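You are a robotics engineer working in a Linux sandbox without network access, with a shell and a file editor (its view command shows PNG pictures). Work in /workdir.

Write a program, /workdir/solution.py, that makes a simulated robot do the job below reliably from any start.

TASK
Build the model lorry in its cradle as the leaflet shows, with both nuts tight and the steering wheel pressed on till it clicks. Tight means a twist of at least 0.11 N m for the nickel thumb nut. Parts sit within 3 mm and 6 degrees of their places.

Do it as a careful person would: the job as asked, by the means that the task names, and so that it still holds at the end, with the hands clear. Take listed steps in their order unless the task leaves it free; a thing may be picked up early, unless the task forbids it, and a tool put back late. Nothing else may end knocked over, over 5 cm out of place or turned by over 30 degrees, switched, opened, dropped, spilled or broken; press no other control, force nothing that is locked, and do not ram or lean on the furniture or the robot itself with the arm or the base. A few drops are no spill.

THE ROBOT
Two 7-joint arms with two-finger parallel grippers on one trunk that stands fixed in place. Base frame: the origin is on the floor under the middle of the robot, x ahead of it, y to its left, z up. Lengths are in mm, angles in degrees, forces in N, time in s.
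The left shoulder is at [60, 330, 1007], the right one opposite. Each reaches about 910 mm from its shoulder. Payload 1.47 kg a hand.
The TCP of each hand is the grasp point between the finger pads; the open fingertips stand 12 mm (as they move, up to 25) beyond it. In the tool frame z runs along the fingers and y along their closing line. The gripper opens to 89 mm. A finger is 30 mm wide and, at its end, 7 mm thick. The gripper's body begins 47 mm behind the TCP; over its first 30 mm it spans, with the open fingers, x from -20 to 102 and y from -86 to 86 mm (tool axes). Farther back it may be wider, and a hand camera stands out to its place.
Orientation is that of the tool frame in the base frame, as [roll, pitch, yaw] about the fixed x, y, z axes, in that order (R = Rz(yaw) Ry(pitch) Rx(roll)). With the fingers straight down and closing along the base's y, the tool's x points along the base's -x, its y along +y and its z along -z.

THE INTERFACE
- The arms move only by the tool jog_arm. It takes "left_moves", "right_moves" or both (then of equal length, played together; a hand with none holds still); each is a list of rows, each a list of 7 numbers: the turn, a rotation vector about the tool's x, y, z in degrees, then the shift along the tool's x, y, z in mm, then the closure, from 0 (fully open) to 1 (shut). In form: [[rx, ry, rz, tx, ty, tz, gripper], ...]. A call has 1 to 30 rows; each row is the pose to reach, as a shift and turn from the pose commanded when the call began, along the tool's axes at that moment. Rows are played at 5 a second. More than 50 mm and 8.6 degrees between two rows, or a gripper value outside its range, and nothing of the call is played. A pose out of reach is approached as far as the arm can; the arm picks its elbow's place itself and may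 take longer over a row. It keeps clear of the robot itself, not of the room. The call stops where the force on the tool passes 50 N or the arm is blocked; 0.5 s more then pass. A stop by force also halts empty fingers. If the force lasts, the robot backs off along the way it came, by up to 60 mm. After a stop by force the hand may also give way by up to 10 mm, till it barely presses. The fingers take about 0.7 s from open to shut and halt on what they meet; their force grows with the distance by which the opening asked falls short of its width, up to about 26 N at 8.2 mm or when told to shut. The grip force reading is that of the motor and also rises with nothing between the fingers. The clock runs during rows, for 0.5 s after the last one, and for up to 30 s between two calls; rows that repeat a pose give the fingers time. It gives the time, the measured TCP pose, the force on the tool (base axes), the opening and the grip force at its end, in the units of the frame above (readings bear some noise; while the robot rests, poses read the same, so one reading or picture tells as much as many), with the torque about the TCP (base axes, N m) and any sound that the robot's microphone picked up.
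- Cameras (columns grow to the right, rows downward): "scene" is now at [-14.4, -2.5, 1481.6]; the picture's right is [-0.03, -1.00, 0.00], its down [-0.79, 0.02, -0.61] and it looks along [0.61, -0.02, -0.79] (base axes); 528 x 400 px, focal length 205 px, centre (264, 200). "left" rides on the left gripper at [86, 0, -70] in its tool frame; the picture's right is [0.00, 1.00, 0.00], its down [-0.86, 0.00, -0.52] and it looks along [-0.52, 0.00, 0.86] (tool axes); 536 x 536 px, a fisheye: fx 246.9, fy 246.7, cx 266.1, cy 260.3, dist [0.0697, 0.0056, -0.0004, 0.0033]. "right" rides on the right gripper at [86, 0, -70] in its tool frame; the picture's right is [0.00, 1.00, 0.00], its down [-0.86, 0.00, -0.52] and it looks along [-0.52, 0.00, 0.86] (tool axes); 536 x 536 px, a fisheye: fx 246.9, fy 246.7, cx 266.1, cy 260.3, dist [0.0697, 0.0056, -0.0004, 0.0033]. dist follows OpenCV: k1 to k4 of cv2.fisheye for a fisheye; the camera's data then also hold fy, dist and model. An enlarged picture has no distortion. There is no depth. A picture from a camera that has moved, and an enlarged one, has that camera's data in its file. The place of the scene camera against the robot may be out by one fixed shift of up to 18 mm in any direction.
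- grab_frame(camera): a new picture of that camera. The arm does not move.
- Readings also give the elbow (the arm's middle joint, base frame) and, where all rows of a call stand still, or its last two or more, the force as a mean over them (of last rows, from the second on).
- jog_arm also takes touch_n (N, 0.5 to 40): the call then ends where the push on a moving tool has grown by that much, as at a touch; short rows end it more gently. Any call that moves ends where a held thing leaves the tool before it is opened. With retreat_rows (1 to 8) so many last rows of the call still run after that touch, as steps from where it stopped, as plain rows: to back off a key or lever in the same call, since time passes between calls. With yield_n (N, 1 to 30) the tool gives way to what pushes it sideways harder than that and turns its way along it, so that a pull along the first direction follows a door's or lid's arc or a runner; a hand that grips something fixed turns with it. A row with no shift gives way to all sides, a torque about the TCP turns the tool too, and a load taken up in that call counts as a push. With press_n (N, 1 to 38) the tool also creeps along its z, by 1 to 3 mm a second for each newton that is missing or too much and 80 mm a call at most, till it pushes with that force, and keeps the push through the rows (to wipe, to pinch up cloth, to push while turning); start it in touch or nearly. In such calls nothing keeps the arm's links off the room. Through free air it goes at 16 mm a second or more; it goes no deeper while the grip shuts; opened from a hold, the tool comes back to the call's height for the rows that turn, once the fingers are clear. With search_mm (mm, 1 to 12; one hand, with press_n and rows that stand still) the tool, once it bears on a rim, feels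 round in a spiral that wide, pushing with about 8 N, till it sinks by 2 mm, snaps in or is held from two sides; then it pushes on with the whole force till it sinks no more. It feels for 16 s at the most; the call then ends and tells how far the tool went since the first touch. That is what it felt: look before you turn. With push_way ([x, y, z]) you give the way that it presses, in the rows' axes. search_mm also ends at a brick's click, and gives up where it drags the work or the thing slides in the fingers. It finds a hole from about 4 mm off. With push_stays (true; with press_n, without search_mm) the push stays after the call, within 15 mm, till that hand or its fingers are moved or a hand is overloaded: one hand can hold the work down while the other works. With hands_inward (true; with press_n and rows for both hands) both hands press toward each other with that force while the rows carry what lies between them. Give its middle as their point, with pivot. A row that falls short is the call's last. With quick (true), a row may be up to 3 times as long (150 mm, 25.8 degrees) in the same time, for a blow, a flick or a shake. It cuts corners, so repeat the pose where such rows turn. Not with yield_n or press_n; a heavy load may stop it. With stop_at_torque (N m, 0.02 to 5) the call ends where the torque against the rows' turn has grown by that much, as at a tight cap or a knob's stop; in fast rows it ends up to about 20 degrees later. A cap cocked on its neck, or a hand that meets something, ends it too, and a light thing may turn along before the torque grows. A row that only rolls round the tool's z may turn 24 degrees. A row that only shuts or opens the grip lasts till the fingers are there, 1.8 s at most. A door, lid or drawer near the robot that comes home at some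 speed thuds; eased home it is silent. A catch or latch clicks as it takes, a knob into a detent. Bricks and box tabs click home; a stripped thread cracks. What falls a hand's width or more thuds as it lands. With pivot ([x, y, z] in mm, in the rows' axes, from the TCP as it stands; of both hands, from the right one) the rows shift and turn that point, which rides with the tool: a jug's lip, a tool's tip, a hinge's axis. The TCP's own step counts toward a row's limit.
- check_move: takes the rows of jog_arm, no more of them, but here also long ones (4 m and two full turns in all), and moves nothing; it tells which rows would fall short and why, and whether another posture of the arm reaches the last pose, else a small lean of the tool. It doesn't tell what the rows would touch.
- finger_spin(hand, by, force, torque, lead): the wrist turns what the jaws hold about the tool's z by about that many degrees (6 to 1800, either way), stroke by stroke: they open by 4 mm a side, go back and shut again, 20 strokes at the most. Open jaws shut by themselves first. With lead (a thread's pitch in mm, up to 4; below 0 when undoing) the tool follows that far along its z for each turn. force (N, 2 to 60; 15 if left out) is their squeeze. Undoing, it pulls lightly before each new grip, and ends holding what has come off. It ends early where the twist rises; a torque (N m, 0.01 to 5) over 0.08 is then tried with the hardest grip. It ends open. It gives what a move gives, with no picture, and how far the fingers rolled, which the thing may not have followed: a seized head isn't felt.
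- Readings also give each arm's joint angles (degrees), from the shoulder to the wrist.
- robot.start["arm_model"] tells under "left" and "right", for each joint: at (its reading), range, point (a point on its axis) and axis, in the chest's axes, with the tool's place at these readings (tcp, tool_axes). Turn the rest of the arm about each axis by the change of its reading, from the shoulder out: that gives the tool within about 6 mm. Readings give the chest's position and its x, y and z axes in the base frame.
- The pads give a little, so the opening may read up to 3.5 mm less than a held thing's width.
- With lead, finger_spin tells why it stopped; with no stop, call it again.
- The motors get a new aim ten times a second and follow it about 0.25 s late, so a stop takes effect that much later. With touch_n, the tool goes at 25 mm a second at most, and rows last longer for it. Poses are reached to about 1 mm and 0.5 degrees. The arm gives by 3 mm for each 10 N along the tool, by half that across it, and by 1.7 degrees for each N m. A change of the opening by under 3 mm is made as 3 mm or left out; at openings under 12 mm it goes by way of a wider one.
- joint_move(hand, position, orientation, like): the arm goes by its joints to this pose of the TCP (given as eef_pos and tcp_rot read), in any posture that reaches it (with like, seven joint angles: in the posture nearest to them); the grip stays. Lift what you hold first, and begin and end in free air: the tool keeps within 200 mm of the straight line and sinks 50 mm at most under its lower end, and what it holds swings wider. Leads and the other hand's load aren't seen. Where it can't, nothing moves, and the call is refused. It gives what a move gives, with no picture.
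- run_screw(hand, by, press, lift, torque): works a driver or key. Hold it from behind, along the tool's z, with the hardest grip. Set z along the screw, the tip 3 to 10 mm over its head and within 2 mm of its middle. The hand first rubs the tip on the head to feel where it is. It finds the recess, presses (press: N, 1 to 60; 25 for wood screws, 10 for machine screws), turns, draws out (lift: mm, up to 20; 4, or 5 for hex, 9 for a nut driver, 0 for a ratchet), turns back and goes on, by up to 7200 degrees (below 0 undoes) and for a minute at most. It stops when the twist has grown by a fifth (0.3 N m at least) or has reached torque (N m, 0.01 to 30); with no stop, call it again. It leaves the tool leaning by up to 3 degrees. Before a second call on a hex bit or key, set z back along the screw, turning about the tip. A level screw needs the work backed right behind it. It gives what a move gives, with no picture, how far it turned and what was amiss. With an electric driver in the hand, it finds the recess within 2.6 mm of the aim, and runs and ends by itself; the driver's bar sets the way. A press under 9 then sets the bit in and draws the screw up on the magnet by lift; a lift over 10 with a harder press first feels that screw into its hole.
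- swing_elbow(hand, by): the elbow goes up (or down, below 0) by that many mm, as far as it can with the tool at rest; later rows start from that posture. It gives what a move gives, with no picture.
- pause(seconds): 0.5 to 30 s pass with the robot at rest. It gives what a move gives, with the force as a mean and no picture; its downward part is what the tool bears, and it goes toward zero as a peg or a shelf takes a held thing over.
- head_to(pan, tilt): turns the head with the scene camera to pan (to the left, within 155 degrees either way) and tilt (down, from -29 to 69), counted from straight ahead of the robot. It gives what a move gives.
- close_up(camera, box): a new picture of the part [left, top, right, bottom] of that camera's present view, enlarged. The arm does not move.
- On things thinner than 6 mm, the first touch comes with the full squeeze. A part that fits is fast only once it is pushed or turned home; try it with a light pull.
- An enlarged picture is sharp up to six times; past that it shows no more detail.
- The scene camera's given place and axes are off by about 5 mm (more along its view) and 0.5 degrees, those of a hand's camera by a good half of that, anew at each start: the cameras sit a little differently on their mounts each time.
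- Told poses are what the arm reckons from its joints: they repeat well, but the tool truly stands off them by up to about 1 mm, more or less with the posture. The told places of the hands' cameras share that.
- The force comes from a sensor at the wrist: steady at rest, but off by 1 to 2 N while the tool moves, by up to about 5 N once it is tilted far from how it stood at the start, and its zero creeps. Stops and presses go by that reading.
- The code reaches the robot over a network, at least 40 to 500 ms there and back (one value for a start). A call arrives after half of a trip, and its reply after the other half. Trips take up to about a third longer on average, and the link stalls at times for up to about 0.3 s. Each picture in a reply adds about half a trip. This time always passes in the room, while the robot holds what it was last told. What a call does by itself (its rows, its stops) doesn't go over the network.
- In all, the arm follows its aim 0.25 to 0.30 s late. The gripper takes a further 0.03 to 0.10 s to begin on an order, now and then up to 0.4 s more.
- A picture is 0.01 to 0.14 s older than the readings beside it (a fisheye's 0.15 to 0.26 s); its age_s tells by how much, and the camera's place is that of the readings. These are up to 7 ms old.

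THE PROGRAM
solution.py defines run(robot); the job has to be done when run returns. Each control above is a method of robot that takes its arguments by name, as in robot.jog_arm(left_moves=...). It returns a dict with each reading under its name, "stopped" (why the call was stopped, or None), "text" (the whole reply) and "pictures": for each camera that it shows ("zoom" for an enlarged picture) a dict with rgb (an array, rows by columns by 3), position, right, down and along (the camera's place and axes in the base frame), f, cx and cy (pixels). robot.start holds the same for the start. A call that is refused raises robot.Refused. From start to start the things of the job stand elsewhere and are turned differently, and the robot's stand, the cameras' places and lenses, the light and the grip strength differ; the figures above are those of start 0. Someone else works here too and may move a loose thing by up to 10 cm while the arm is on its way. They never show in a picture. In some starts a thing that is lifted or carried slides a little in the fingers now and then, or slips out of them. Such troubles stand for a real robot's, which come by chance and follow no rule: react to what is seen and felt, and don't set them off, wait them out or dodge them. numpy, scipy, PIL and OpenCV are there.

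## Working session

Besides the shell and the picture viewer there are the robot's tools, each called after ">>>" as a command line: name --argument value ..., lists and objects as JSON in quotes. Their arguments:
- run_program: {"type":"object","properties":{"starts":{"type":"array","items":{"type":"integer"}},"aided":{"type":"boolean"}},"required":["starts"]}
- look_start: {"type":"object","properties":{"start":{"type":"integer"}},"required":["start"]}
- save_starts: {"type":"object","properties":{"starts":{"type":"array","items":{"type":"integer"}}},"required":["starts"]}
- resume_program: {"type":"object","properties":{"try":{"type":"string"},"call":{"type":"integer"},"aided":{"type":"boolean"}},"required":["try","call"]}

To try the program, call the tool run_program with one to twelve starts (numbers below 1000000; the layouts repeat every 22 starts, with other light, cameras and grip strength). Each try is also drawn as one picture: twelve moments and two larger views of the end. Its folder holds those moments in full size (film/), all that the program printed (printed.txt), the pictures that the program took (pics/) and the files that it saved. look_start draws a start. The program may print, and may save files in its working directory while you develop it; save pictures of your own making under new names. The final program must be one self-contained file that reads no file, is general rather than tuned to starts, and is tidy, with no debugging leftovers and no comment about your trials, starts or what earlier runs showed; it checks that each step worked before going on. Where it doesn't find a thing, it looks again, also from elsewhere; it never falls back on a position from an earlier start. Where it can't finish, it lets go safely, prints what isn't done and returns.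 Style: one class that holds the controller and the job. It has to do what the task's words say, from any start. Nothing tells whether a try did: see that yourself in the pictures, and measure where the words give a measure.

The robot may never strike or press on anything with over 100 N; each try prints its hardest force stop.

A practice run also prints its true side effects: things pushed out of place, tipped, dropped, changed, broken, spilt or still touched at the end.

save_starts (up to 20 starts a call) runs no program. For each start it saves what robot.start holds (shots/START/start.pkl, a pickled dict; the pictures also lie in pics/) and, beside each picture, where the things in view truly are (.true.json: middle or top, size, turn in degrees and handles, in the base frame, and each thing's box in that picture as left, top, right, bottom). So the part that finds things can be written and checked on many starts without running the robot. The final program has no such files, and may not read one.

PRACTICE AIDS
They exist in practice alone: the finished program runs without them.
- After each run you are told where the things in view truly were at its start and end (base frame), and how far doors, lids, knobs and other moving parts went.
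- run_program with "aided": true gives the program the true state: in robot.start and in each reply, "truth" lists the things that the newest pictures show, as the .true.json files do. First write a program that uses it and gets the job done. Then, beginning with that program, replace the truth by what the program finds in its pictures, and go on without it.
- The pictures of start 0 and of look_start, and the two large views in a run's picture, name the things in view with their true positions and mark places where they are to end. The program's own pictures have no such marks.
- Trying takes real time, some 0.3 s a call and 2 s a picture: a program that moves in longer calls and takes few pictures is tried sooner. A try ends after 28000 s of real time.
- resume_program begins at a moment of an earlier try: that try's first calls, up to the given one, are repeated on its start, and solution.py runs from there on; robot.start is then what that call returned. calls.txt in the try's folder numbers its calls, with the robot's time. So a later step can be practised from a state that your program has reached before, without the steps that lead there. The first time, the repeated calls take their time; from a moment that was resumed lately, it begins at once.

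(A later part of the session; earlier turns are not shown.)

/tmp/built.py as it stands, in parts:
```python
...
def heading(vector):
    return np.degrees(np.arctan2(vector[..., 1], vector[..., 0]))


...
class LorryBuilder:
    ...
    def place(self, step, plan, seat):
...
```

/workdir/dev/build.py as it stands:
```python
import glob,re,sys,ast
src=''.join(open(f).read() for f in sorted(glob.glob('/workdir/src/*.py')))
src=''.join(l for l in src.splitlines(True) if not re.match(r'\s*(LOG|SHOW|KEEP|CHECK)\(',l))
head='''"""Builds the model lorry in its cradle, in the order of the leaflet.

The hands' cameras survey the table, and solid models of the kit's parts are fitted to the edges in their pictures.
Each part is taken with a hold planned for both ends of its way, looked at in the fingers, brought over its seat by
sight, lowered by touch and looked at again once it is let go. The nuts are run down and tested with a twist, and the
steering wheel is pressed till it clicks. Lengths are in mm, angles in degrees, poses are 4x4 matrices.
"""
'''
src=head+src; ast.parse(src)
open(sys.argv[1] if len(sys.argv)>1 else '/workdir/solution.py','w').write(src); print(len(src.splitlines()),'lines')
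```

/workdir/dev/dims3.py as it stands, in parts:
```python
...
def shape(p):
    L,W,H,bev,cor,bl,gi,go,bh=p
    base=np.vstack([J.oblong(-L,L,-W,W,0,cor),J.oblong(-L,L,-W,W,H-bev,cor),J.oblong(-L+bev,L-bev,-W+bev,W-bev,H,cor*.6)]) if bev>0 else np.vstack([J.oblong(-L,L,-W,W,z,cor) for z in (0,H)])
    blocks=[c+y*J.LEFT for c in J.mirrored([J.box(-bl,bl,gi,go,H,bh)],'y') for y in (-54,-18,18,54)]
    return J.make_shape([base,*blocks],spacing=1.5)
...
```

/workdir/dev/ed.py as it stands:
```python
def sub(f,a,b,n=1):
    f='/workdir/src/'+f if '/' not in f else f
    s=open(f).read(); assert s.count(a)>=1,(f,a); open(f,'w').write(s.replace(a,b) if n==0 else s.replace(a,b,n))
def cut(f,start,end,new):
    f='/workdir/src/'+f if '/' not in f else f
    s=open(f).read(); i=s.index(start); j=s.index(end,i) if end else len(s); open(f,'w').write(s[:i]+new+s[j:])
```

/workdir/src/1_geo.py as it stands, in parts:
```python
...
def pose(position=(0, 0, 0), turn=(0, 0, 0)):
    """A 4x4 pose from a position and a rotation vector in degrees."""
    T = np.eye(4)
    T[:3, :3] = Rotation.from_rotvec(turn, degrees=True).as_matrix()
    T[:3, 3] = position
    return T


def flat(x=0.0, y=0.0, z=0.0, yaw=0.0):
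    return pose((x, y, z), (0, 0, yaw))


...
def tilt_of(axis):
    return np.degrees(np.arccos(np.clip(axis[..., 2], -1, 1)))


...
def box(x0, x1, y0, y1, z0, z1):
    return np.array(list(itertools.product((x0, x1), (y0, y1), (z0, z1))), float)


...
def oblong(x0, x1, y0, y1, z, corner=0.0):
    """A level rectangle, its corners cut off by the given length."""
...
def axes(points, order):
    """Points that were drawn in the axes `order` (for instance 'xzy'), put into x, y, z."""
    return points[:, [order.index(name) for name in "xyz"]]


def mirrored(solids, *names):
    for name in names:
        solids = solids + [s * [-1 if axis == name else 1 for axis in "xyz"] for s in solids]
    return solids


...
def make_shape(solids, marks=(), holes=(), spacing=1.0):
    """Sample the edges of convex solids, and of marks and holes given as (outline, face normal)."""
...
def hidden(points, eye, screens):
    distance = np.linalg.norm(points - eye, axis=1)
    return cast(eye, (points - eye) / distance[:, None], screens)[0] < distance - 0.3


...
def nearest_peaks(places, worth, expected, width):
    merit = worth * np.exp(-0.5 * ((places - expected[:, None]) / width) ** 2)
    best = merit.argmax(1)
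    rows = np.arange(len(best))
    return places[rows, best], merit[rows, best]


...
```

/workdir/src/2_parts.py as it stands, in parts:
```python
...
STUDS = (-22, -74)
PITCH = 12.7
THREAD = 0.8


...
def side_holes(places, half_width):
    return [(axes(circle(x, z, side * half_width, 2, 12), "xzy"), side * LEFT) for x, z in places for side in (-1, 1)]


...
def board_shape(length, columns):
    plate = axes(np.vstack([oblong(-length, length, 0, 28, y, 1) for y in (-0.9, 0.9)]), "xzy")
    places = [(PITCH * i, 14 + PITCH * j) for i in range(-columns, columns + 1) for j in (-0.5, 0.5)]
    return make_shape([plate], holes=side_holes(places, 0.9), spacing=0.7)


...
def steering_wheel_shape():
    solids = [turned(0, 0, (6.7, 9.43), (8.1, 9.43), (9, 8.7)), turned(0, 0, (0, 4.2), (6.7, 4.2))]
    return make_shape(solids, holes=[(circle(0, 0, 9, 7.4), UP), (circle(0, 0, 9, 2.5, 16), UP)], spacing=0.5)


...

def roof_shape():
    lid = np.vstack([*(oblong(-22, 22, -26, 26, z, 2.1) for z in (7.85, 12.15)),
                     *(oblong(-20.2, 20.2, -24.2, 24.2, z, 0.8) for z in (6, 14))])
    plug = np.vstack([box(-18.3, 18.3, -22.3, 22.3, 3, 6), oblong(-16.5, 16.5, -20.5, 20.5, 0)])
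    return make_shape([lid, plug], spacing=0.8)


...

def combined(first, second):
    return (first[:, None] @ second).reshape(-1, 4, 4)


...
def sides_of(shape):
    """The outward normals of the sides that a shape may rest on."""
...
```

View /workdir/m1.png

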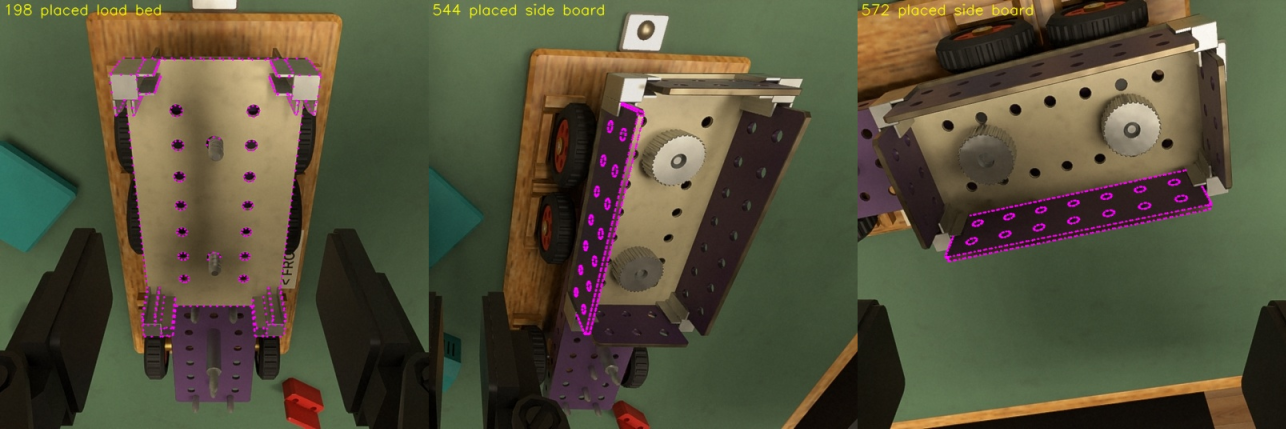

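```bash
cd /workdir && python3 dev/build.py /tmp/built.py && awk 'length>120' /tmp/built.py | wc -l; awk 'length>130' /tmp/built.py | wc -l; cat src/1_geo.py; which black flake8 pyflakes ruff pylint
```

```text
2260 lines
66
13
import itertools
from types import SimpleNamespace

import cv2
import numpy as np
from numpy.lib.stride_tricks import sliding_window_view
from scipy.ndimage import center_of_mass, gaussian_filter, maximum_filter
from scipy.optimize import least_squares
from scipy.spatial import ConvexHull, cKDTree
from scipy.spatial.transform import Rotation

AHEAD, LEFT, UP = np.eye(3)


# ---------------------------------------------------------------- poses and cameras

def wrap(angle, period=360.0):
    return (angle + period / 2) % period - period / 2


def pose(position=(0, 0, 0), turn=(0, 0, 0)):
    """A 4x4 pose from a position and a rotation vector in degrees."""
    T = np.eye(4)
    T[:3, :3] = Rotation.from_rotvec(turn, degrees=True).as_matrix()
    T[:3, 3] = position
    return T


def flat(x=0.0, y=0.0, z=0.0, yaw=0.0):
    return pose((x, y, z), (0, 0, yaw))


def inverse(T):
    return np.linalg.inv(T)


def moved(T, points):
    return np.asarray(points, float) @ T[:3, :3].T + T[:3, 3]


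def yaw_of(T):
    return np.degrees(np.arctan2(T[1, 0], T[0, 0]))


def tilt_of(axis):
    return np.degrees(np.arccos(np.clip(axis[..., 2], -1, 1)))


def turn_of(T):
    return Rotation.from_matrix(T[:3, :3]).as_rotvec(degrees=True)


def nudged(T, step):
    """T shifted by step[:3] and turned about its own origin by step[3:], in its parent's axes."""
    out = pose(turn=step[3:6]) @ T
    out[:3, 3] = T[:3, 3] + step[:3]
    return out


def project(view, points):
    """Pixels of points in a view (a picture with the 4x4 pose of its camera)."""
    x, y, z = moved(inverse(view.pose), points).T
    if view.dist is None:
        scale = 1 / np.maximum(z, 1e-3)
    else:
        radius = np.hypot(x, y) + 1e-9
        angle = np.arctan2(radius, z)
        scale = angle * np.polyval([*view.dist[::-1], 1], angle ** 2) / radius
    return np.stack([view.cx + view.fx * scale * x, view.cy + view.fy * scale * y], -1)


def shows(view, point, margin=0):
    """Whether a point lies in a view, at least so many pixels from its border."""
    pixel = project(view, [point])[0]
    return ((pixel > margin) & (pixel < np.array(view.rgb.shape[1::-1]) - margin)).all()


def rays_of(view, pixels):
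    """Unit rays through pixels of an undistorted view."""
    u, v = np.atleast_2d(pixels).T
    rays = np.stack([(u - view.cx) / view.fx, (v - view.cy) / view.fy, np.ones_like(u)], -1) @ view.pose[:3, :3].T
    return rays / np.linalg.norm(rays, axis=1, keepdims=True)


def on_level(view, pixels, z):
    """Where the rays through pixels meet the level z."""
    rays = rays_of(view, pixels)
    return view.pose[:3, 3] + rays * ((z - view.pose[2, 3]) / rays[:, 2])[:, None]


def seen_from(view, frame):
    """The same view with its camera given in another frame."""
    screens = [(shape, inverse(frame) @ T) for shape, T in view.screens]
    return SimpleNamespace(**{**vars(view), "pose": inverse(frame) @ view.pose, "screens": screens})


# ---------------------------------------------------------------- shapes

def box(x0, x1, y0, y1, z0, z1):
    return np.array(list(itertools.product((x0, x1), (y0, y1), (z0, z1))), float)


def circle(x, y, z, radius, sides=24):
    angle = np.arange(sides) * 2 * np.pi / sides
    return np.stack([x + radius * np.cos(angle), y + radius * np.sin(angle), np.full(sides, float(z))], -1)


def oblong(x0, x1, y0, y1, z, corner=0.0):
    """A level rectangle, its corners cut off by the given length."""
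    if not corner:
        return np.array([(x0, y0, z), (x1, y0, z), (x1, y1, z), (x0, y1, z)], float)
    c = corner
    outline = [(x0 + c, y0), (x1 - c, y0), (x1, y0 + c), (x1, y1 - c), (x1 - c, y1), (x0 + c, y1), (x0, y1 - c), (x0, y0 + c)]
    return np.array([(x, y, z) for x, y in outline], float)


def turned(x, y, *rings):
    """A round, upright solid through rings of (height, radius)."""
    return np.vstack([circle(x, y, z, radius) for z, radius in rings])


def axes(points, order):
    """Points that were drawn in the axes `order` (for instance 'xzy'), put into x, y, z."""
    return points[:, [order.index(name) for name in "xyz"]]


def mirrored(solids, *names):
    for name in names:
        solids = solids + [s * [-1 if axis == name else 1 for axis in "xyz"] for s in solids]
    return solids


def planes_of(solid):
    equations = ConvexHull(solid).equations
    return equations[np.unique(equations.round(4), axis=0, return_index=True)[1]]


def screen_of(solids):
    """As much of a shape as it takes to tell what it hides."""
    return SimpleNamespace(solids=solids, planes=[planes_of(solid) for solid in solids])


def skin_of(solid, faces, spacing=3.5):
    """Points of a lattice that lie just inside the surface of a convex solid."""
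    ticks = [np.linspace(low, high, int((high - low) / spacing) + 2) for low, high in zip(solid.min(0), solid.max(0))]
    points = np.stack(np.meshgrid(*ticks), -1).reshape(-1, 3)
    height = (points @ faces[:, :3].T + faces[:, 3]).max(1)
    return points[(height < 0.05) & (height > -2)]


def make_shape(solids, marks=(), holes=(), spacing=1.0):
    """Sample the edges of convex solids, and of marks and holes given as (outline, face normal)."""
    lines, first = [], 0
    for solid in solids:
        hull = ConvexHull(solid)
        for face, neighbours in enumerate(hull.neighbors):
            for corner, other in enumerate(neighbours):
                a, b = hull.equations[face, :3], hull.equations[other, :3]
                if other > face and a @ b < 0.9999:
                    lines.append((*(np.delete(hull.simplices[face], corner) + first), a, b, 0.6 * (a @ b < 0.9)))
        first += len(solid)
    for number, (outline, normal) in enumerate([*marks, *holes]):
        for i in range(len(outline)):
            j = (i + 1) % len(outline)
            inward = outline.mean(0) - (outline[i] + outline[j]) / 2
            if number < len(marks):
                lines.append((first + i, first + j, normal, normal, 1.0))
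            else:
                lines.append((first + i, first + j, normal, inward / np.linalg.norm(inward), 0.3))
        first += len(outline)
    corners = np.vstack([*solids, *(outline for outline, _ in [*marks, *holes])])
    i, j, side_a, side_b, crease = (np.array(column) for column in zip(*lines))
    length = np.linalg.norm(corners[j] - corners[i], axis=1)
    count = np.ceil(length / spacing).astype(int)
    line = np.repeat(np.arange(len(lines)), count)
    share = np.concatenate([(np.arange(n) + 0.5) / n for n in count])[:, None]
    points = corners[i[line]] * (1 - share) + corners[j[line]] * share
    planes = [planes_of(solid) for solid in solids]
    keep = np.ones(len(points), bool)
    for near, far in ((side_a, side_b), (side_b, side_a)):
        across = near[line] - far[line] * (near[line] * far[line]).sum(1, keepdims=True)
        beyond = points + 0.2 * across / (np.linalg.norm(across, axis=1, keepdims=True) + 1e-9) - 0.05 * far[line]
        for faces in planes:
            keep &= ~((beyond @ faces[:, :3].T + faces[:, 3] < 0).all(1) & (i[line] < sum(map(len, solids))))
    line = line[keep]
    return SimpleNamespace(
        solids=solids, planes=planes, corners=np.vstack(solids), points=points[keep],
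        along=(corners[j] - corners[i])[line] / length[line, None], side_a=side_a[line], side_b=side_b[line],
        crease=crease[line], span=(length / count / spacing)[line],
        cloud=np.vstack([points[keep], *map(skin_of, solids, planes)]))


def merged(members):
    """One shape from several, given as (shape, pose)."""
    solids = [moved(T, solid) for shape, T in members for solid in shape.solids]
    whole = SimpleNamespace(solids=solids, corners=np.vstack(solids),
                            planes=[faces @ inverse(T) for shape, T in members for faces in shape.planes],
                            points=np.vstack([moved(T, shape.points) for shape, T in members]))
    for name in ("along", "side_a", "side_b"):
        setattr(whole, name, np.vstack([getattr(shape, name) @ T[:3, :3].T for shape, T in members]))
    for name in ("crease", "span"):
        setattr(whole, name, np.concatenate([getattr(shape, name) for shape, _ in members]))
    return whole


def cast(eye, rays, screens):
    """How far unit rays from the eye run till they meet a screen, given as (shape, pose), and which one they meet."""
    depth, met = np.full(len(rays), np.inf), np.full(len(rays), -1)
    for number, (shape, T) in enumerate(screens):
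        origin, local = moved(inverse(T), eye), rays @ T[:3, :3]
        for solid, faces in zip(shape.solids, shape.planes):
            middle = solid.mean(0)
            towards = middle - origin
            near = np.flatnonzero(towards @ towards - (local @ towards) ** 2 < ((solid - middle) ** 2).sum(1).max())
            slope = local[near] @ faces[:, :3].T
            reach = -(faces[:, :3] @ origin + faces[:, 3] + 0.05) / np.where(abs(slope) < 1e-9, 1e-9, slope)
            enter = np.where(slope <= -1e-9, reach, 0).max(1)
            hit = enter < np.minimum(np.where(slope > -1e-9, reach, np.inf).min(1), depth[near])
            depth[near[hit]], met[near[hit]] = enter[hit], number
    return depth, met


def hidden(points, eye, screens):
    distance = np.linalg.norm(points - eye, axis=1)
    return cast(eye, (points - eye) / distance[:, None], screens)[0] < distance - 0.3


# ---------------------------------------------------------------- fitting shapes to pictures

def visible_edges(shape, T, view, screens=(), most=900):
    """The edge samples of a shape that a view shows: points, pixels, normals (pixels per mm), weights."""
    eye = view.pose[:3, 3]
    towards = moved(inverse(T), eye) - shape.points
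    front_a, front_b = (shape.side_a * towards).sum(1) > 0, (shape.side_b * towards).sum(1) > 0
    weight = np.where(front_a != front_b, 1.0, front_a * shape.crease) * shape.span
    index = np.flatnonzero(weight > 0)
    points = moved(T, shape.points[index])
    pixels = project(view, points)
    inside = ((pixels > 3) & (pixels < np.array(view.rgb.shape[1::-1]) - 4)).all(1)
    index, points, pixels = index[inside], points[inside], pixels[inside]
    keep = np.flatnonzero(~hidden(points, eye, [(shape, T), *screens, *view.screens]))
    keep = keep[np.linspace(0, len(keep) - 1, min(len(keep), most)).astype(int)]
    index, points, pixels = index[keep], points[keep], pixels[keep]
    across = np.cross(shape.along[index] @ T[:3, :3].T, points - eye)
    length = np.linalg.norm(across, axis=1) + 1e-9
    across /= length[:, None]
    tangent = project(view, points + 0.01 * shape.along[index] @ T[:3, :3].T) - pixels
    tangent /= np.linalg.norm(tangent, axis=1, keepdims=True) + 1e-12
    normal = tangent[:, ::-1] * [1, -1]
    normal *= ((project(view, points + 0.01 * across) - pixels) * normal).sum(1, keepdims=True) * 100
    weight = weight[index] * length / np.linalg.norm(points - eye, axis=1)
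    return SimpleNamespace(points=points, pixels=pixels, across=across, normal=normal, weight=weight, index=index)


def edge_strength(view, edges, offsets):
    """Colour contrast (0 to 1) across each edge sample at the given offsets in mm."""
    if not len(edges.points):
        return np.zeros((0, len(offsets)), np.float32)
    pitch = (offsets[1] - offsets[0]) * np.median(np.linalg.norm(edges.normal, axis=1))
    blur = max(0.8, 0.7 * pitch)
    image = cv2.GaussianBlur(view.rgb.astype(np.float32), (0, 0), blur)
    unit = edges.normal / (np.linalg.norm(edges.normal, axis=1, keepdims=True) + 1e-9)
    spots = edges.pixels[:, None] + offsets[:, None] * edges.normal[:, None]

    def sample(shift):
        maps = [(spots + (shift * unit + side * unit[:, ::-1] * [1, -1])[:, None]).astype(np.float32)
                for side in (-2 * blur, 0, 2 * blur)]
        return sum(cv2.remap(image, m, None, cv2.INTER_LINEAR, borderMode=cv2.BORDER_REPLICATE) for m in maps) / 3

    ahead, behind = sample(blur), sample(-blur)
    step, level = ahead - behind, (ahead + behind) / 2 + 12
    brightness = level.mean(2, keepdims=True)
    shade = step.mean(2, keepdims=True) / brightness
    tint = (step - shade * level) / brightness
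    contrast = shade[..., 0] ** 2 + 3 * (tint ** 2).sum(2)
    if view.mask is None:
        return np.sqrt(contrast)
    return np.sqrt(contrast) * cv2.remap(view.mask, spots.astype(np.float32), None, cv2.INTER_LINEAR)


def edge_rows(shape, T, views, screens, offsets, most=900):
    """Contrast profiles of all visible samples, their weights and how they move with the pose."""
    found = [visible_edges(shape, T, view, screens, most) for view in views]
    contrast = np.vstack([edge_strength(view, edges, offsets) for view, edges in zip(views, found)])
    across = np.vstack([edges.across for edges in found])
    lever = np.vstack([edges.points for edges in found]) - T[:3, 3]
    slopes = np.hstack([across, np.radians(np.cross(lever, across))])
    return contrast, np.concatenate([edges.weight for edges in found]), slopes, found


def saturated(contrast):
    return contrast ** 2 / (contrast ** 2 + 0.1 ** 2)


def search(shape, T, views, reach, screens=(), pitch=0.5):
    """The best pose on a grid round T; reach gives the half range of each of the six freedoms."""
    radius = np.linalg.norm(shape.corners - shape.corners.mean(0), axis=1).max()
    unit = np.repeat([1.0, np.radians(radius)], 3)
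    counts = np.round(np.asarray(reach) * unit / pitch).astype(int)
    grid = np.array(list(itertools.product(*(range(-n, n + 1) for n in counts)))) * pitch / unit
    half = int(np.linalg.norm(counts[:3]) + counts[3:].sum()) + 3
    contrast, weight, slopes, _ = edge_rows(shape, T, views, screens, np.arange(-half, half + 1) * pitch, 400)
    if len(weight) < 8:
        return T, 0.0
    gain = saturated(contrast)
    gain = (gain - 0.7 * cv2.blur(gain, (7, 1))) * weight[:, None] / weight.sum()
    rows = (np.arange(len(weight)) * gain.shape[1])[:, None]
    scores = np.concatenate([
        gain.ravel()[rows + np.clip(np.rint(slopes @ part.T / pitch).astype(int) + half, 0, 2 * half)].sum(0)
        for part in np.array_split(grid, len(grid) // 2000 + 1)])
    return nudged(T, grid[scores.argmax()]), scores.max()


def peaks_of(contrast, offsets):
    """Sub-sample places of the profiles' maxima and their worth (0 where there is no maximum)."""
    left, middle, right = contrast[:, :-2], contrast[:, 1:-1], contrast[:, 2:]
    top = (middle > left) & (middle >= right)
    shift = np.where(top, (left - right) / np.minimum(2 * (left - 2 * middle + right), -1e-9), 0)
    return offsets[1:-1] + shift * (offsets[1] - offsets[0]), top * saturated(middle)


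def nearest_peaks(places, worth, expected, width):
    merit = worth * np.exp(-0.5 * ((places - expected[:, None]) / width) ** 2)
    best = merit.argmax(1)
    rows = np.arange(len(best))
    return places[rows, best], merit[rows, best]


def refine(shape, T, views, freedom, screens=(), grain=0.12):
    """Settle T on the picture's edges; freedom is how far each of the six may be off. Gives pose and score."""
    freedom, offsets = np.asarray(freedom, float), np.arange(-16, 17) * grain
    total, score = np.zeros(6), 0.0
    for widths in ((6, 5, 4, 3), (3, 2.5, 2, 2, 2)):
        contrast, weight, slopes, _ = edge_rows(shape, T, views, screens, offsets)
        if len(weight) < 8:
            return T, 0.0
        places, worth = peaks_of(contrast, offsets)
        step = np.zeros(6)
        for width in np.repeat(widths, 2):
            target, merit = nearest_peaks(places, worth, slopes @ step, width * grain)
            trust = weight * merit / (6 * grain) ** 2
            stiff = 1 / (freedom + 1e-6) ** 2
            step = np.linalg.solve(slopes.T * trust @ slopes + np.diag(stiff), slopes.T @ (trust * target) - stiff * total)
        T, total, score = nudged(T, step), total + step, np.average(merit, weights=weight)
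    return T, score


def best_fit(fits):
    """Of pairs of a pose and a score, the one with the highest score."""
    return max(fits, key=lambda fit: fit[1])


def apparent_gap(shape, one, other, view):
    """How far apart, in mm, the edges of a shape appear in a view at two poses."""
    edges = visible_edges(shape, one, view)
    shifts = ((moved(other @ inverse(one), edges.points) - edges.points) * edges.across).sum(1)
    return np.sqrt((edges.weight * shifts ** 2).sum() / (edges.weight.sum() + 1e-9))
which: no black in (/usr/local/sbin:/usr/local/bin:/usr/sbin:/usr/bin:/sbin:/bin)
which: no flake8 in (/usr/local/sbin:/usr/local/bin:/usr/sbin:/usr/bin:/sbin:/bin)
which: no pyflakes in (/usr/local/sbin:/usr/local/bin:/usr/sbin:/usr/bin:/sbin:/bin)
which: no ruff in (/usr/local/sbin:/usr/local/bin:/usr/sbin:/usr/bin:/sbin:/bin)
which: no pylint in (/usr/local/sbin:/usr/local/bin:/usr/sbin:/usr/bin:/sbin:/bin)
```

```bash
cd /workdir && for f in src/*.py; do awk -v f=$(basename $f) 'length>120 && $0 !~ /^ *(LOG|SHOW|KEEP|CHECK)\(/ {print f":"NR": "$0}' $f; done; cat dev/harness.py
```

```text
1_geo.py:113:     outline = [(x0 + c, y0), (x1 - c, y0), (x1, y0 + c), (x1, y1 - c), (x1 - c, y1), (x0 + c, y1), (x0, y1 - c), (x0, y0 + c)]
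1_geo.py:343:             step = np.linalg.solve(slopes.T * trust @ slopes + np.diag(stiff), slopes.T @ (trust * target) - stiff * total)
2_parts.py:34:     base = np.vstack([*(oblong(-54.7, 54.7, -71.8, 71.8, z, 2) for z in (0, 3)), oblong(-53.7, 53.7, -70.8, 70.8, 4, 1.6)])
2_parts.py:59:         post += [box(43.1, 47.7, 28.5 - inset, 28.8 - inset, 10, 26), box(54.5 - inset, 54.8 - inset, 17.1, 21.7, 10, 26)]
2_parts.py:103:     side = [box(-20, 20, 22.7, 24, 0, 32.2), box(-20, 20, 22.7, 24, 53, 58), *mirrored([box(15, 20, 22.7, 24, 32.2, 53)], "x")]
2_parts.py:104:     end = [box(18.7, 20, -22.7, 22.7, 6, 39), box(18.7, 20, -22.7, 22.7, 53, 58), *mirrored([box(18.7, 20, 18, 22.7, 39, 53)], "y")]
2_parts.py:105:     return make_shape(mirrored(side, "y") + mirrored(end, "x"), holes=side_holes([(PITCH * i, 16.3) for i in (-1, 0, 1)], 24))
2_parts.py:150:     return SimpleNamespace(name=name, shape=shape, colour=colour, pinches=pinches, holds=None, count=count, period=period,
2_parts.py:164: SIDE_BOARD = make_kind("side board", board_shape(46.6, 3), "purple", [pinch("y", 1.8), pinch("z", 28, 14)], 2, flip=LEFT)
2_parts.py:168: STEERING_WHEEL = make_kind("steering wheel", steering_wheel_shape(), "black", [pinch("y", 19), pinch("y", 8.4)], spin=UP)
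2_parts.py:177:     """seats: its places in the first guide's frame; entry, rest: how far above them it engages, and stands till fastened."""
3_see.py:108:     mute = view.screens + [(fittings_of(thing.kind), thing.pose) for thing in things if thing.kind in (CRADLE, CHASSIS, BED)]
3_see.py:114:         covered = np.isin(met, [number for number, thing in enumerate(things, len(mute)) if thing.kind.colour == colour])
3_see.py:116:         against = np.maximum(against, (cv2.dilate(covered.astype(np.uint8), disc(9)) & coloured(tints, colour)) * (1 - doubt))
3_see.py:174:     small = cv2.resize(cv2.medianBlur((~bare).astype(np.uint8), 5), None, fx=0.25, fy=0.25, interpolation=cv2.INTER_NEAREST)
3_see.py:185:             matches = sorted((outline_match(view, evidence, kind.shape, flat(x, y, level, yaw), radius + 4) for yaw in yaws),
3_see.py:199:     """Of the poses that leave a thing as it is, the most upright one, with its axis of pinching level if it is round."""
3_see.py:217:     return np.linalg.norm(shifts[:, :2].mean(0)) < 2.2 and np.linalg.norm(turn_of(error)) < 9 and shifts[:, 2].max() < 1.8
3_see.py:247:     """For each cell of a lattice, how much weighed views speak for (up to 1) or against (below 0) the thing being there."""
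3_see.py:251:         covered = sampled(view, np.minimum(view.depth, 1e4), points) < np.linalg.norm(points - view.pose[:3, 3], axis=2) - 1.5
3_see.py:252:         vote = sampled(view, np.float32(np.interp(view.evidence, (0, 0.25, 0.5, 1), (-1, -0.1, 0, 1))), points) * ~covered
3_see.py:258:             block = tuple(slice(*np.searchsorted(tick, (values.min(), values.max()))) for tick, values in zip(ticks, moved(T, solid).T))
3_see.py:268:     return np.array([np.unravel_index(sum(windows[tuple(cell)] for cell in cloud + margin).argmax(), volume.shape) for cloud in offsets])
3_see.py:272:     """Move poses of points, in a volume's cells, by shrinking random steps to where they gather most; the best first."""
3_see.py:299:     """Poses in which a thing near a place lies within the evidence of all views: tilted any way, and on each of its sides."""
3_see.py:314:         for frame, position in climb(volume, points, frames[group], places[group], spreads, tilting)[:60 if tilting else 8]:
3_see.py:349:         return make_thing(kind, T, 0 if known else (match + 0.3) * score * (1 if resting else 0.75) * (1 if tilting else 1.12))
3_see.py:357:     found = sorted(map(tried, poses + rough_poses(kind, views, screens, place, level)), key=lambda thing: -thing.score)[:3]
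3_see.py:368:     hulls = [cv2.convexHull(moved(thing.pose, thing.kind.shape.corners)[:, :2].astype(np.float32)) for thing in (one, other)]
3_see.py:381:         return np.max([sampled(view, 255 * mask, points) > 250 for view, mask in zip(views, masks)], axis=0).astype(np.uint8)
3_see.py:385:     table = cv2.fillConvexPoly(np.zeros(labels.shape, np.uint8), np.rint(cv2.boxPoints(cv2.minAreaRect(main))).astype(np.int32), 1)
4_plan.py:144:         tips = lattice(weight[0] + np.arange(-36, 37, 2), np.arange(depths.min() + 2, depths.max() + 7), 0).reshape(-1, 3)[:, :2]
4_plan.py:171:     return list(holds_of(kind, pose(kind.middle, np.degrees(turn) * AHEAD), 28 * abs(np.sin(turn)) + 1.8 * abs(np.cos(turn))))
5_class.py:73:         self.call("joint_move", hand=hand, position=moved(T, arm["tcp"]).tolist(), orientation=turn.as_euler("xyz", degrees=True).tolist(),
5_class.py:84:             steps = [(np.round(2 * turn_of(T @ inverse(now))) / 2, np.round(T[:3, 3] - now[:3, 3])) for T in poses[first:first + 30]]
5_class.py:210:         """Go up, across over the things and round whatever is tall, and down to the goal; tells whether it got there."""
6_survey.py:8:         """Find roughly where the cradle is: in the first pictures or, if they show it badly, from each hand's own side."""
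6_survey.py:39:         return moved(frame, [(245, 70, 10), (245, -210, 10), (-15, -150, 10), (-15, 80, 10), (-275, -130, 10), (-275, 100, 10)])
6_survey.py:58:         self.cradle.pose, _ = fit_cradle([self.cradle.pose, spot_cradle(pictures[1::2], self.level + 300)], pictures[1::2])
6_survey.py:80:             self.travel(hand, self.raised_clear(hand, tool_pose(middle + height * UP - back * flat(yaw=yaw)[:3, 0], yaw)))
6_survey.py:93:             if not self.follow(hand, [above], touch_n=3) or self.follow(hand, [flat(z=-35) @ above], step=1.5, touch_n=2):
6_survey.py:103:         x = least_squares(misfit, np.r_[np.zeros(6), middle[:2], yaw_of(self.cradle.pose)], loss="cauchy", f_scale=0.7).x
6_survey.py:118:             if thing.score > 0.38 and self.missing(thing.kind) and all(overlap(thing, other) < 0.3 for other in self.things):
6_survey.py:132:             return make_thing(kind, T, np.mean([refine(kind.shape, T, [view], (1.5, 1.5, 1.5, 0, 0, 1), grain=0.4)[1] for view in views]))
6_survey.py:137:             slots = sorted((board(kind, way @ flat(0, y, 4)) for kind, y in BOARDS_IN_HOLDER), key=lambda board: -board.score)
6_survey.py:138:             ways.append([board for kind in BOARDS for board in [b for b in slots if b.kind is kind][:self.missing(kind)]])
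6_survey.py:144:         return thing.kind in BOARDS and thing.seat is None and any(overlap(thing, holder) > 0.9 for holder in self.of_kind(HOLDER))
6_survey.py:184:             standing = [thing.pose for thing in self.unlisted(sightings(view, [kind] * (kind not in BOARDS), self.level))][:2]
7_job.py:16:         bounds = [holds.costs.min() + (source.min() + target.min()) / 12 for holds, (source, target) in zip(choices, tilts)]
7_job.py:23:             found = self.best_hold(hand, choices[number], [poses[i] for poses, i in zip(ends, usable)], [*clouds, own], limit)
7_job.py:45:         sides.append((grips[:, None], 0, np.full((len(grips), 1), 3.5), hand_boxes(*[opening_for(width)] * 2), clouds[2]))
7_job.py:50:         return SimpleNamespace(cost=cost, hand=hand, width=width, grip=grips[hold], source=ends[0][source], target=target,
7_job.py:55:         room = cKDTree(np.vstack([self.cloud(thing), self.others])[:, :2]).query(self.free_top[:, :2])[0] - thing.kind.size / 2
7_job.py:67:             plan = self.plan(thing, [over(spot, thing.kind, T, 4) for T in combined(turns(UP, range(0, 360, 45)), ways)], roughly=True)
7_job.py:89:             places = rests = stands = [flat(*spot, yaw) for yaw in np.arange(0, 1 if kind.spin is UP else kind.period, 45)]
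7_job.py:105:         return self.plan_removal(thing, thing.pose[None], [spot for spot in spots if gap_between(flat(*spot), thing.pose)[0] > 50])
7_job.py:117:         tops = [max(points[radius_of(points - point) < 4], key=lambda near: near[2]) for point in points[::len(points) // 30 + 1]]
7_job.py:119:         tools = np.array([[tool_pose(top + 2 * UP, yaw, lean) @ flat(15 * np.sign(lean), 0, -tip_of(0))] for top, yaw, lean in ways])
7_job.py:123:                 sides = [(poses, strain_of(self.shoulder[hand], poses) / 3, np.full((len(ways), 1), 20.0), hand_boxes(0, 0), around)
7_job.py:232:         """Look, in doubt from three places, whether a thing is on its seat or that high over it; None if it is not seen."""
7_job.py:284:                 self.forget(thing, *filter(self.in_holder, self.things * with_holder), *self.of_kind(HOLDER) * with_holder)
7_job.py:377:         """Put the held thing on the table, by touch from a height. Unless it stands upright then, it has to be found anew."""
7_job.py:407:             views.append(self.picture(hand, moved(flat(z=step.entry / 2) @ self.seat_pose(step, seat), thing.kind.middle), 160))
7_job.py:453:         """Steps that stand a board in a free slot of the holder: upright or, unless it stands there already, on its end."""
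7_job.py:458:         slots = [flat(0, y, 4) for _, y in BOARDS_IN_HOLDER if np.linalg.norm(others - moved(holder.pose, (0, y, 12)), axis=1).min() > 12]
7_job.py:612:             plans = (self.plan_stopover(thing, [goals, *map(self.goals_of, self.holder_steps(thing))]) for thing in loose)
import os,sys,glob,types,time,pickle,numpy as np
sys.path.insert(0,'/workdir/dev')
np.set_printoptions(suppress=True,linewidth=250,precision=2)
def load():
    src=''.join(open(f).read() for f in sorted(glob.glob('/workdir/src/*.py')))
    m=types.ModuleType('job'); import linecache; linecache.cache['job.py']=(len(src),None,src.splitlines(True),'job.py')
    exec(compile(src,'job.py','exec'),m.__dict__); return m
class Spy:
    b=None
    def __init__(s,r):
        s.r=r; s.start=r.start; s.Refused=r.Refused; s.out=open('log.txt','w',buffering=1); s.n=0; s.t0=time.time()
    def truth(s): return getattr(s,'__dict__').get('last',{}).get('truth')
    def log(s,*a): print(*a,file=s.out)
    def __getattr__(s,name):
        def f(**k):
            t=time.time(); s.n+=1
            try: r=getattr(s.r,name)(**k)
            except Exception as e: s.log(s.n,name,'REFUSED',e); raise
            h=k.get('hand') or k.get('camera') or ('left' if 'left_moves' in k else 'right' if 'right_moves' in k else getattr(s,'h','right')); s.h=h; s.last=r
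            opt={a:b for a,b in k.items() if 'moves' not in a and a not in('hand','camera','position','orientation','like')}
            if h+'_eef_pos' in r:
                extra={a:b for a,b in r.items() if not a.startswith(('left_','right_','chest','head','stopped in')) and 'joints allow' not in a and a not in('t','text','stopped','pictures','truth')}
                s.log(s.n,'%.0f/%.0f'%(time.time()-s.t0,r['t']),name[:5],h[0],len(k.get(h+'_moves',[])),opt or '',r[h+'_eef_pos'],r[h+'_tcp_rot'],'w',r[h+'_gripper_width'],'F',r[h+'_force'],np.round(r[h+'_joint angles']).astype(int).tolist(),(r['stopped'] or '')[:70],extra or '')
            if getattr(s,'b',None) is not None and s.b.held is not None and r.get('pictures') and r.get('truth'):
                Ti=np.linalg.inv(s.b.tool(h)); c=[(Ti@np.r_[t['centre'],1],t) for t in r['truth'] if s.b.held.kind.name in t['name'] and 'centre' in t]
                if c: p,t=min(c,key=lambda x:np.linalg.norm(x[0])); s.log('   truth in hand',p[:3],'tilt',t.get('tilt'))
            elif name=='check_move': s.log(s.n,'check',r['text'][:200])
            if 'left the tool' in (r.get('stopped') or '') and os.path.exists('/workdir/dev/ABORT'): print('SLIP',s.b.held and s.b.held.kind.name,s.n); s.r.pause(seconds=1); raise RuntimeError('slip')
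            return r
        return f
def hooks(J,spy):
    import cv2,os
    J.LOG=spy.log; os.makedirs('dbg',exist_ok=True)
    def SHOW(tag,view,items,*info,screens=()):
        ims=[]
        for v in view if isinstance(view,list) else [view]:
            im=v.rgb.copy()
            for sh,T in items:
                for u in J.visible_edges(sh,T,v,screens,500).pixels: cv2.circle(im,tuple(np.round(u*8).astype(int)),6,(255,0,255),-1,cv2.LINE_AA,3)
            ims.append(cv2.resize(im,(536,536)))
        im=np.hstack(ims)
        cv2.putText(im,f'{spy.n} {tag}',(4,18),0,.6,(255,255,0),1,cv2.LINE_AA)
        cv2.imwrite(f'dbg/{spy.n:03d}_{tag.replace(" ","_")}.jpg',im[...,::-1]); spy.log('  ',tag,*[np.round(x,2).tolist() if tag[:6]=='search' else np.round(x,2) for x in info])
        if tag[:5] not in('lorry','locat'): pickle.dump((slim(view),[T for _,T in items]),open(f'dbg/{spy.n:03d}_{tag.replace(" ","_")}.pkl','wb'))
    J.SHOW=SHOW
    def KEEP(name,x):
        if name=='locate': save(J,(x[0],[slim(v) for v in x[1]],*x[2:],spy.truth()),'dbg/%03d_case.pkl'%spy.n)
        else: pickle.dump(x,open(name+'.pkl','wb'))
    J.KEEP=KEEP
def slim(v): return types.SimpleNamespace(**{**{k:x for k,x in vars(v).items() if k not in('evidence','depth')},'mask':None})
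def named(J):
    d={k:v for k,v in vars(J).items() if k.isupper() and isinstance(v,types.SimpleNamespace)}
    for i,st in enumerate(J.LEAFLET):
        d['step%d'%i]=st
        for j,x in enumerate(st.seats): d['seat%d_%d'%(i,j)]=x
    return d
def save(J,obj,f):
    ids={id(v):k for k,v in named(J).items()}
    class P(pickle.Pickler):
        def persistent_id(s,o): return ids.get(id(o))
    P(open(f,'wb')).dump(obj)
def restore(J,f):
    d=named(J)
    class U(pickle.Unpickler):
        def persistent_load(s,k): return d[k]
    return U(open(f,'rb')).load()
def upgrade(J,b):
    for k,v in dict(weak_finds=[],failed_holds=[],searches=0,likely_poses=[]).items(): vars(b).setdefault(k,v)
    for v in b.lens.values():
        if 'tone' not in vars(v): v.tone=J.tone_of(v.rgb); v.mask=None
    for t in b.things: vars(t).setdefault('untouched',True)
    if 'arm' not in vars(b): b.arm=pickle.load(open(sorted(glob.glob('/workdir/shots/*/start.pkl'))[0],'rb'))['arm_model']
def inject(J,b,spy,p,seed):
    """dev: open the jaws at a random moment of a carry, on the move"""
    rng=np.random.default_rng(seed); call=b.call; st={}
    def wrapped(name,**k):
        if b.held is None: st.clear()
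        elif name=='jog_arm' and len(k)==1:
            (key,rows),=k.items(); hand=key[:-6]
            if 'left' not in st: st['left']=int(rng.choice([rng.integers(0,3),rng.integers(3,24)],p=[.25,.75])) if rng.random()<p(b.held) else 10**6
            n=st['left']; st['left']-=len(rows)
            if n<len(rows):
                w=b.width(hand); rows=[list(r) for r in rows[:min(n+2,29)]]; rows+=[list(rows[-1])]
                for r in rows[n:]: r[6]=max(1-max(w+9,14)/89,0)
                call(name,**{key:rows}); r=call(name,**{key:[[0]*6+[k[key][0][6]]]*2}); th=b.held; st['left']=10**6
                spy.log('INJECT',th.kind.name,'height',J.moved(b.tool(hand)@J.inverse(th.grip),th.kind.shape.corners)[:,2].min().round()-740,'w',b.width(hand))
                if b.width(hand)<w-1 or b.width(hand)<0.5: return {**r,'stopped':'the held thing left the tool'}
                return {**r,'stopped':None} if len(rows)>=len(k[key]) else {**r,'stopped':'injected stop'}
        return call(name,**k)
    b.call=wrapped
def main(robot,run=None,call=0,then=None,drop=0):
    import traceback
    J=load(); spy=Spy(robot); hooks(J,spy); extra=None
    if run:
        st,extra=restore(J,min(glob.glob('/workdir/runs/%s*/state_%03d.pkl'%(run,call)),key=len))
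        b=J.LorryBuilder.__new__(J.LorryBuilder); vars(b).update(st); b.robot=spy; spy.n=call
        upgrade(J,b)
    else: b=J.LorryBuilder(spy)
    def CHECK(loc={}):
        save(J,({k:v for k,v in vars(b).items() if k!='robot' and not callable(v)},{k:v for k,v in loc.items() if k in('step','plan','seat')}),'state_%03d.pkl'%spy.n)
    J.CHECK=CHECK; spy.b=b; log=J.LOG; row=[0,0]
    def LOG(*a):
        log(*a)
        if a[0]=='SETBACK':
            n=sum(t.done for t in b.things); row[:]=[row[0]+1 if n==row[1] else 1,n]
            if row[0]>7: raise RuntimeError('stuck')
    J.LOG=LOG
    class Fresh:
        def __contains__(s,i): return not any(i==id(t) for t in located)
    located=[]; fresh=Fresh(); loc=J.locate
    J.locate=lambda *a: (located.append(loc(*a)),located[-1])[1]
    if drop: inject(J,b,spy,lambda th:drop if th.score!=th.score or id(th) in fresh else drop/5,int.from_bytes(os.urandom(4),"little"))
    try: then(J,b,types.SimpleNamespace(**extra)) if then else b.run()
    except Exception as e: spy.log(traceback.format_exc()); print('EXC',repr(e)[:200])
```

```bash
cd /workdir && cp -r src src_v3 && cd dev && python3 - <<'E'
from ed import *
f='1_geo.py'
sub(f,'''    c = corner
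    outline = [(x0 + c, y0), (x1 - c, y0), (x1, y0 + c), (x1, y1 - c), (x1 - c, y1), (x0 + c, y1), (x0, y1 - c), (x0, y0 + c)]
''','''    outline = [(x0 + corner, y0), (x1 - corner, y0), (x1, y0 + corner), (x1, y1 - corner),
               (x1 - corner, y1), (x0 + corner, y1), (x0, y1 - corner), (x0, y0 + corner)]
''')
sub(f,'''    freedom, offsets = np.asarray(freedom, float), np.arange(-16, 17) * grain
''','''    stiffness, offsets = 1 / (np.asarray(freedom, float) + 1e-6) ** 2, np.arange(-16, 17) * grain
''')
sub(f,'''            stiff = 1 / (freedom + 1e-6) ** 2
            step = np.linalg.solve(slopes.T * trust @ slopes + np.diag(stiff), slopes.T @ (trust * target) - stiff * total)
''','''            pull = slopes.T @ (trust * target) - stiffness * total
            step = np.linalg.solve(slopes.T * trust @ slopes + np.diag(stiffness), pull)
''')
sub(f,'''def flat(x=0.0, y=0.0, z=0.0, yaw=0.0):
''','''def flat(x=0.0, y=0.0, z=0.0, yaw=0.0):
    """A level pose."""
''')
sub(f,'''def inverse(T):''','''def towards_yaw(yaw):
    """The level unit vector with that heading."""
    return flat(yaw=yaw)[:3, 0]


def inverse(T):''')
sub(f,'''def tilt_of(axis):
''','''def tilt_of(axis):
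    """The angle between an axis and the vertical."""
''')
sub(f,'''def mirrored(solids, *names):
''','''def mirrored(solids, *names):
    """The solids with their mirror images along the named axes."""
''')
sub(f,'''def hidden(points, eye, screens):
''','''def hidden(points, eye, screens):
    """Which points the screens hide from the eye."""
''')
sub(f,'''def nearest_peaks(places, worth, expected, width):
''','''def nearest_peaks(places, worth, expected, width):
    """For each profile, the place and merit of its best maximum within about `width` of the expected place."""
''')

f='2_parts.py'
sub(f,'''    base = np.vstack([*(oblong(-54.7, 54.7, -71.8, 71.8, z, 2) for z in (0, 3)), oblong(-53.7, 53.7, -70.8, 70.8, 4, 1.6)])
''','''    base = np.vstack([*(oblong(-54.7, 54.7, -71.8, 71.8, z, 2) for z in (0, 3)),
                      oblong(-53.7, 53.7, -70.8, 70.8, 4, 1.6)])
''')
sub(f,'''        post += [box(43.1, 47.7, 28.5 - inset, 28.8 - inset, 10, 26), box(54.5 - inset, 54.8 - inset, 17.1, 21.7, 10, 26)]
''','''        post += [box(43.1, 47.7, 28.5 - inset, 28.8 - inset, 10, 26),
                 box(54.5 - inset, 54.8 - inset, 17.1, 21.7, 10, 26)]
''')
cut(f,'    side = [box(-20, 20, 22.7','def roof_shape','''    side = [box(-20, 20, 22.7, 24, 0, 32.2), box(-20, 20, 22.7, 24, 53, 58),
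            *mirrored([box(15, 20, 22.7, 24, 32.2, 53)], "x")]
    end = [box(18.7, 20, -22.7, 22.7, 6, 39), box(18.7, 20, -22.7, 22.7, 53, 58),
           *mirrored([box(18.7, 20, 18, 22.7, 39, 53)], "y")]
    holes = side_holes([(PITCH * i, 16.3) for i in (-1, 0, 1)], 24)
    return make_shape(mirrored(side, "y") + mirrored(end, "x"), holes=holes)


''')
sub(f,'''    return SimpleNamespace(name=name, shape=shape, colour=colour, pinches=pinches, holds=None, count=count, period=period,
                           alike=alike, spin=spin, middle=middle, sides=sides_of(shape), clarity=clarity,
                           size=np.linalg.norm(np.ptp(shape.corners, axis=0)))''','''    return SimpleNamespace(name=name, shape=shape, colour=colour, pinches=pinches, holds=None, count=count,
                           period=period, alike=alike, spin=spin, middle=middle, sides=sides_of(shape),
                           clarity=clarity, size=np.linalg.norm(np.ptp(shape.corners, axis=0)))''')
sub(f,'''board_shape(46.6, 3), "purple", [pinch''','''board_shape(46.6, 3), "purple",
                       [pinch''')
sub(f,'''steering_wheel_shape(), "black", [pinch''','''steering_wheel_shape(), "black",
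                           [pinch''')
sub(f,'''    """seats: its places in the first guide's frame; entry, rest: how far above them it engages, and stands till fastened."""''','''    """A step of the leaflet.

    guides: the kinds that its seats are sighted from; seats: its places in the first guide's frame;
    entry: how far above a seat it engages; rest: how far above it stands till it is fastened.
    """''')
sub(f,'''PITCH = 12.7
THREAD = 0.8
''','''PITCH = 12.7  # of the holes in the plates
''')
sub(f,'''def combined(first, second):
''','''def combined(first, second):
    """Each of the first poses, followed by each of the second."""
''')
E
grep -n "THREAD" ../src/*.py; grep -n "flat(yaw=[^)]*)\[:3, 0\]" ../src/*.py | wc -l; grep -n "\[:3, 0\]" ../src/*.py | cut -c1-200
```

```text
7
../src/1_geo.py:36:    return flat(yaw=yaw)[:3, 0]
../src/4_plan.py:167:    _, y, z = np.cross(UP, T[:3, 0]) @ T[:3, :3]
../src/5_class.py:149:        outward = flat(yaw=self.bearing(hand, tool[:3, 3]))[:3, 0]
../src/5_class.py:231:        place = self.shoulder[hand] + flat(yaw=bearing)[:3, 0] * 300
../src/5_class.py:247:        home = tool_pose((*(self.shoulder[hand] + flat(yaw=bearing)[:3, 0] * 455)[:2], self.level + 330), bearing)
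../src/6_survey.py:15:                    place = self.shoulder[hand] + flat(yaw=bearing)[:3, 0] * 350
../src/6_survey.py:33:        place = np.r_[point[:2], self.level + height] - 65 * flat(yaw=bearing)[:3, 0]
../src/6_survey.py:80:            self.travel(hand, self.raised_clear(hand, tool_pose(middle + height * UP - back * flat(yaw=yaw)[:3, 0], yaw)))
../src/6_survey.py:179:        shift, tried = flat(yaw=137 * self.searches)[:3, 0] * 30, []
../src/7_job.py:42:        strains += abs(wrap(heading(tools[..., :3, 0]) - heading(self.tool(hand)[:3, 0]))) / 300
../src/7_job.py:415:        back = -45 * flat(yaw=yaw_of(aim(0)))[:3, 0]
```

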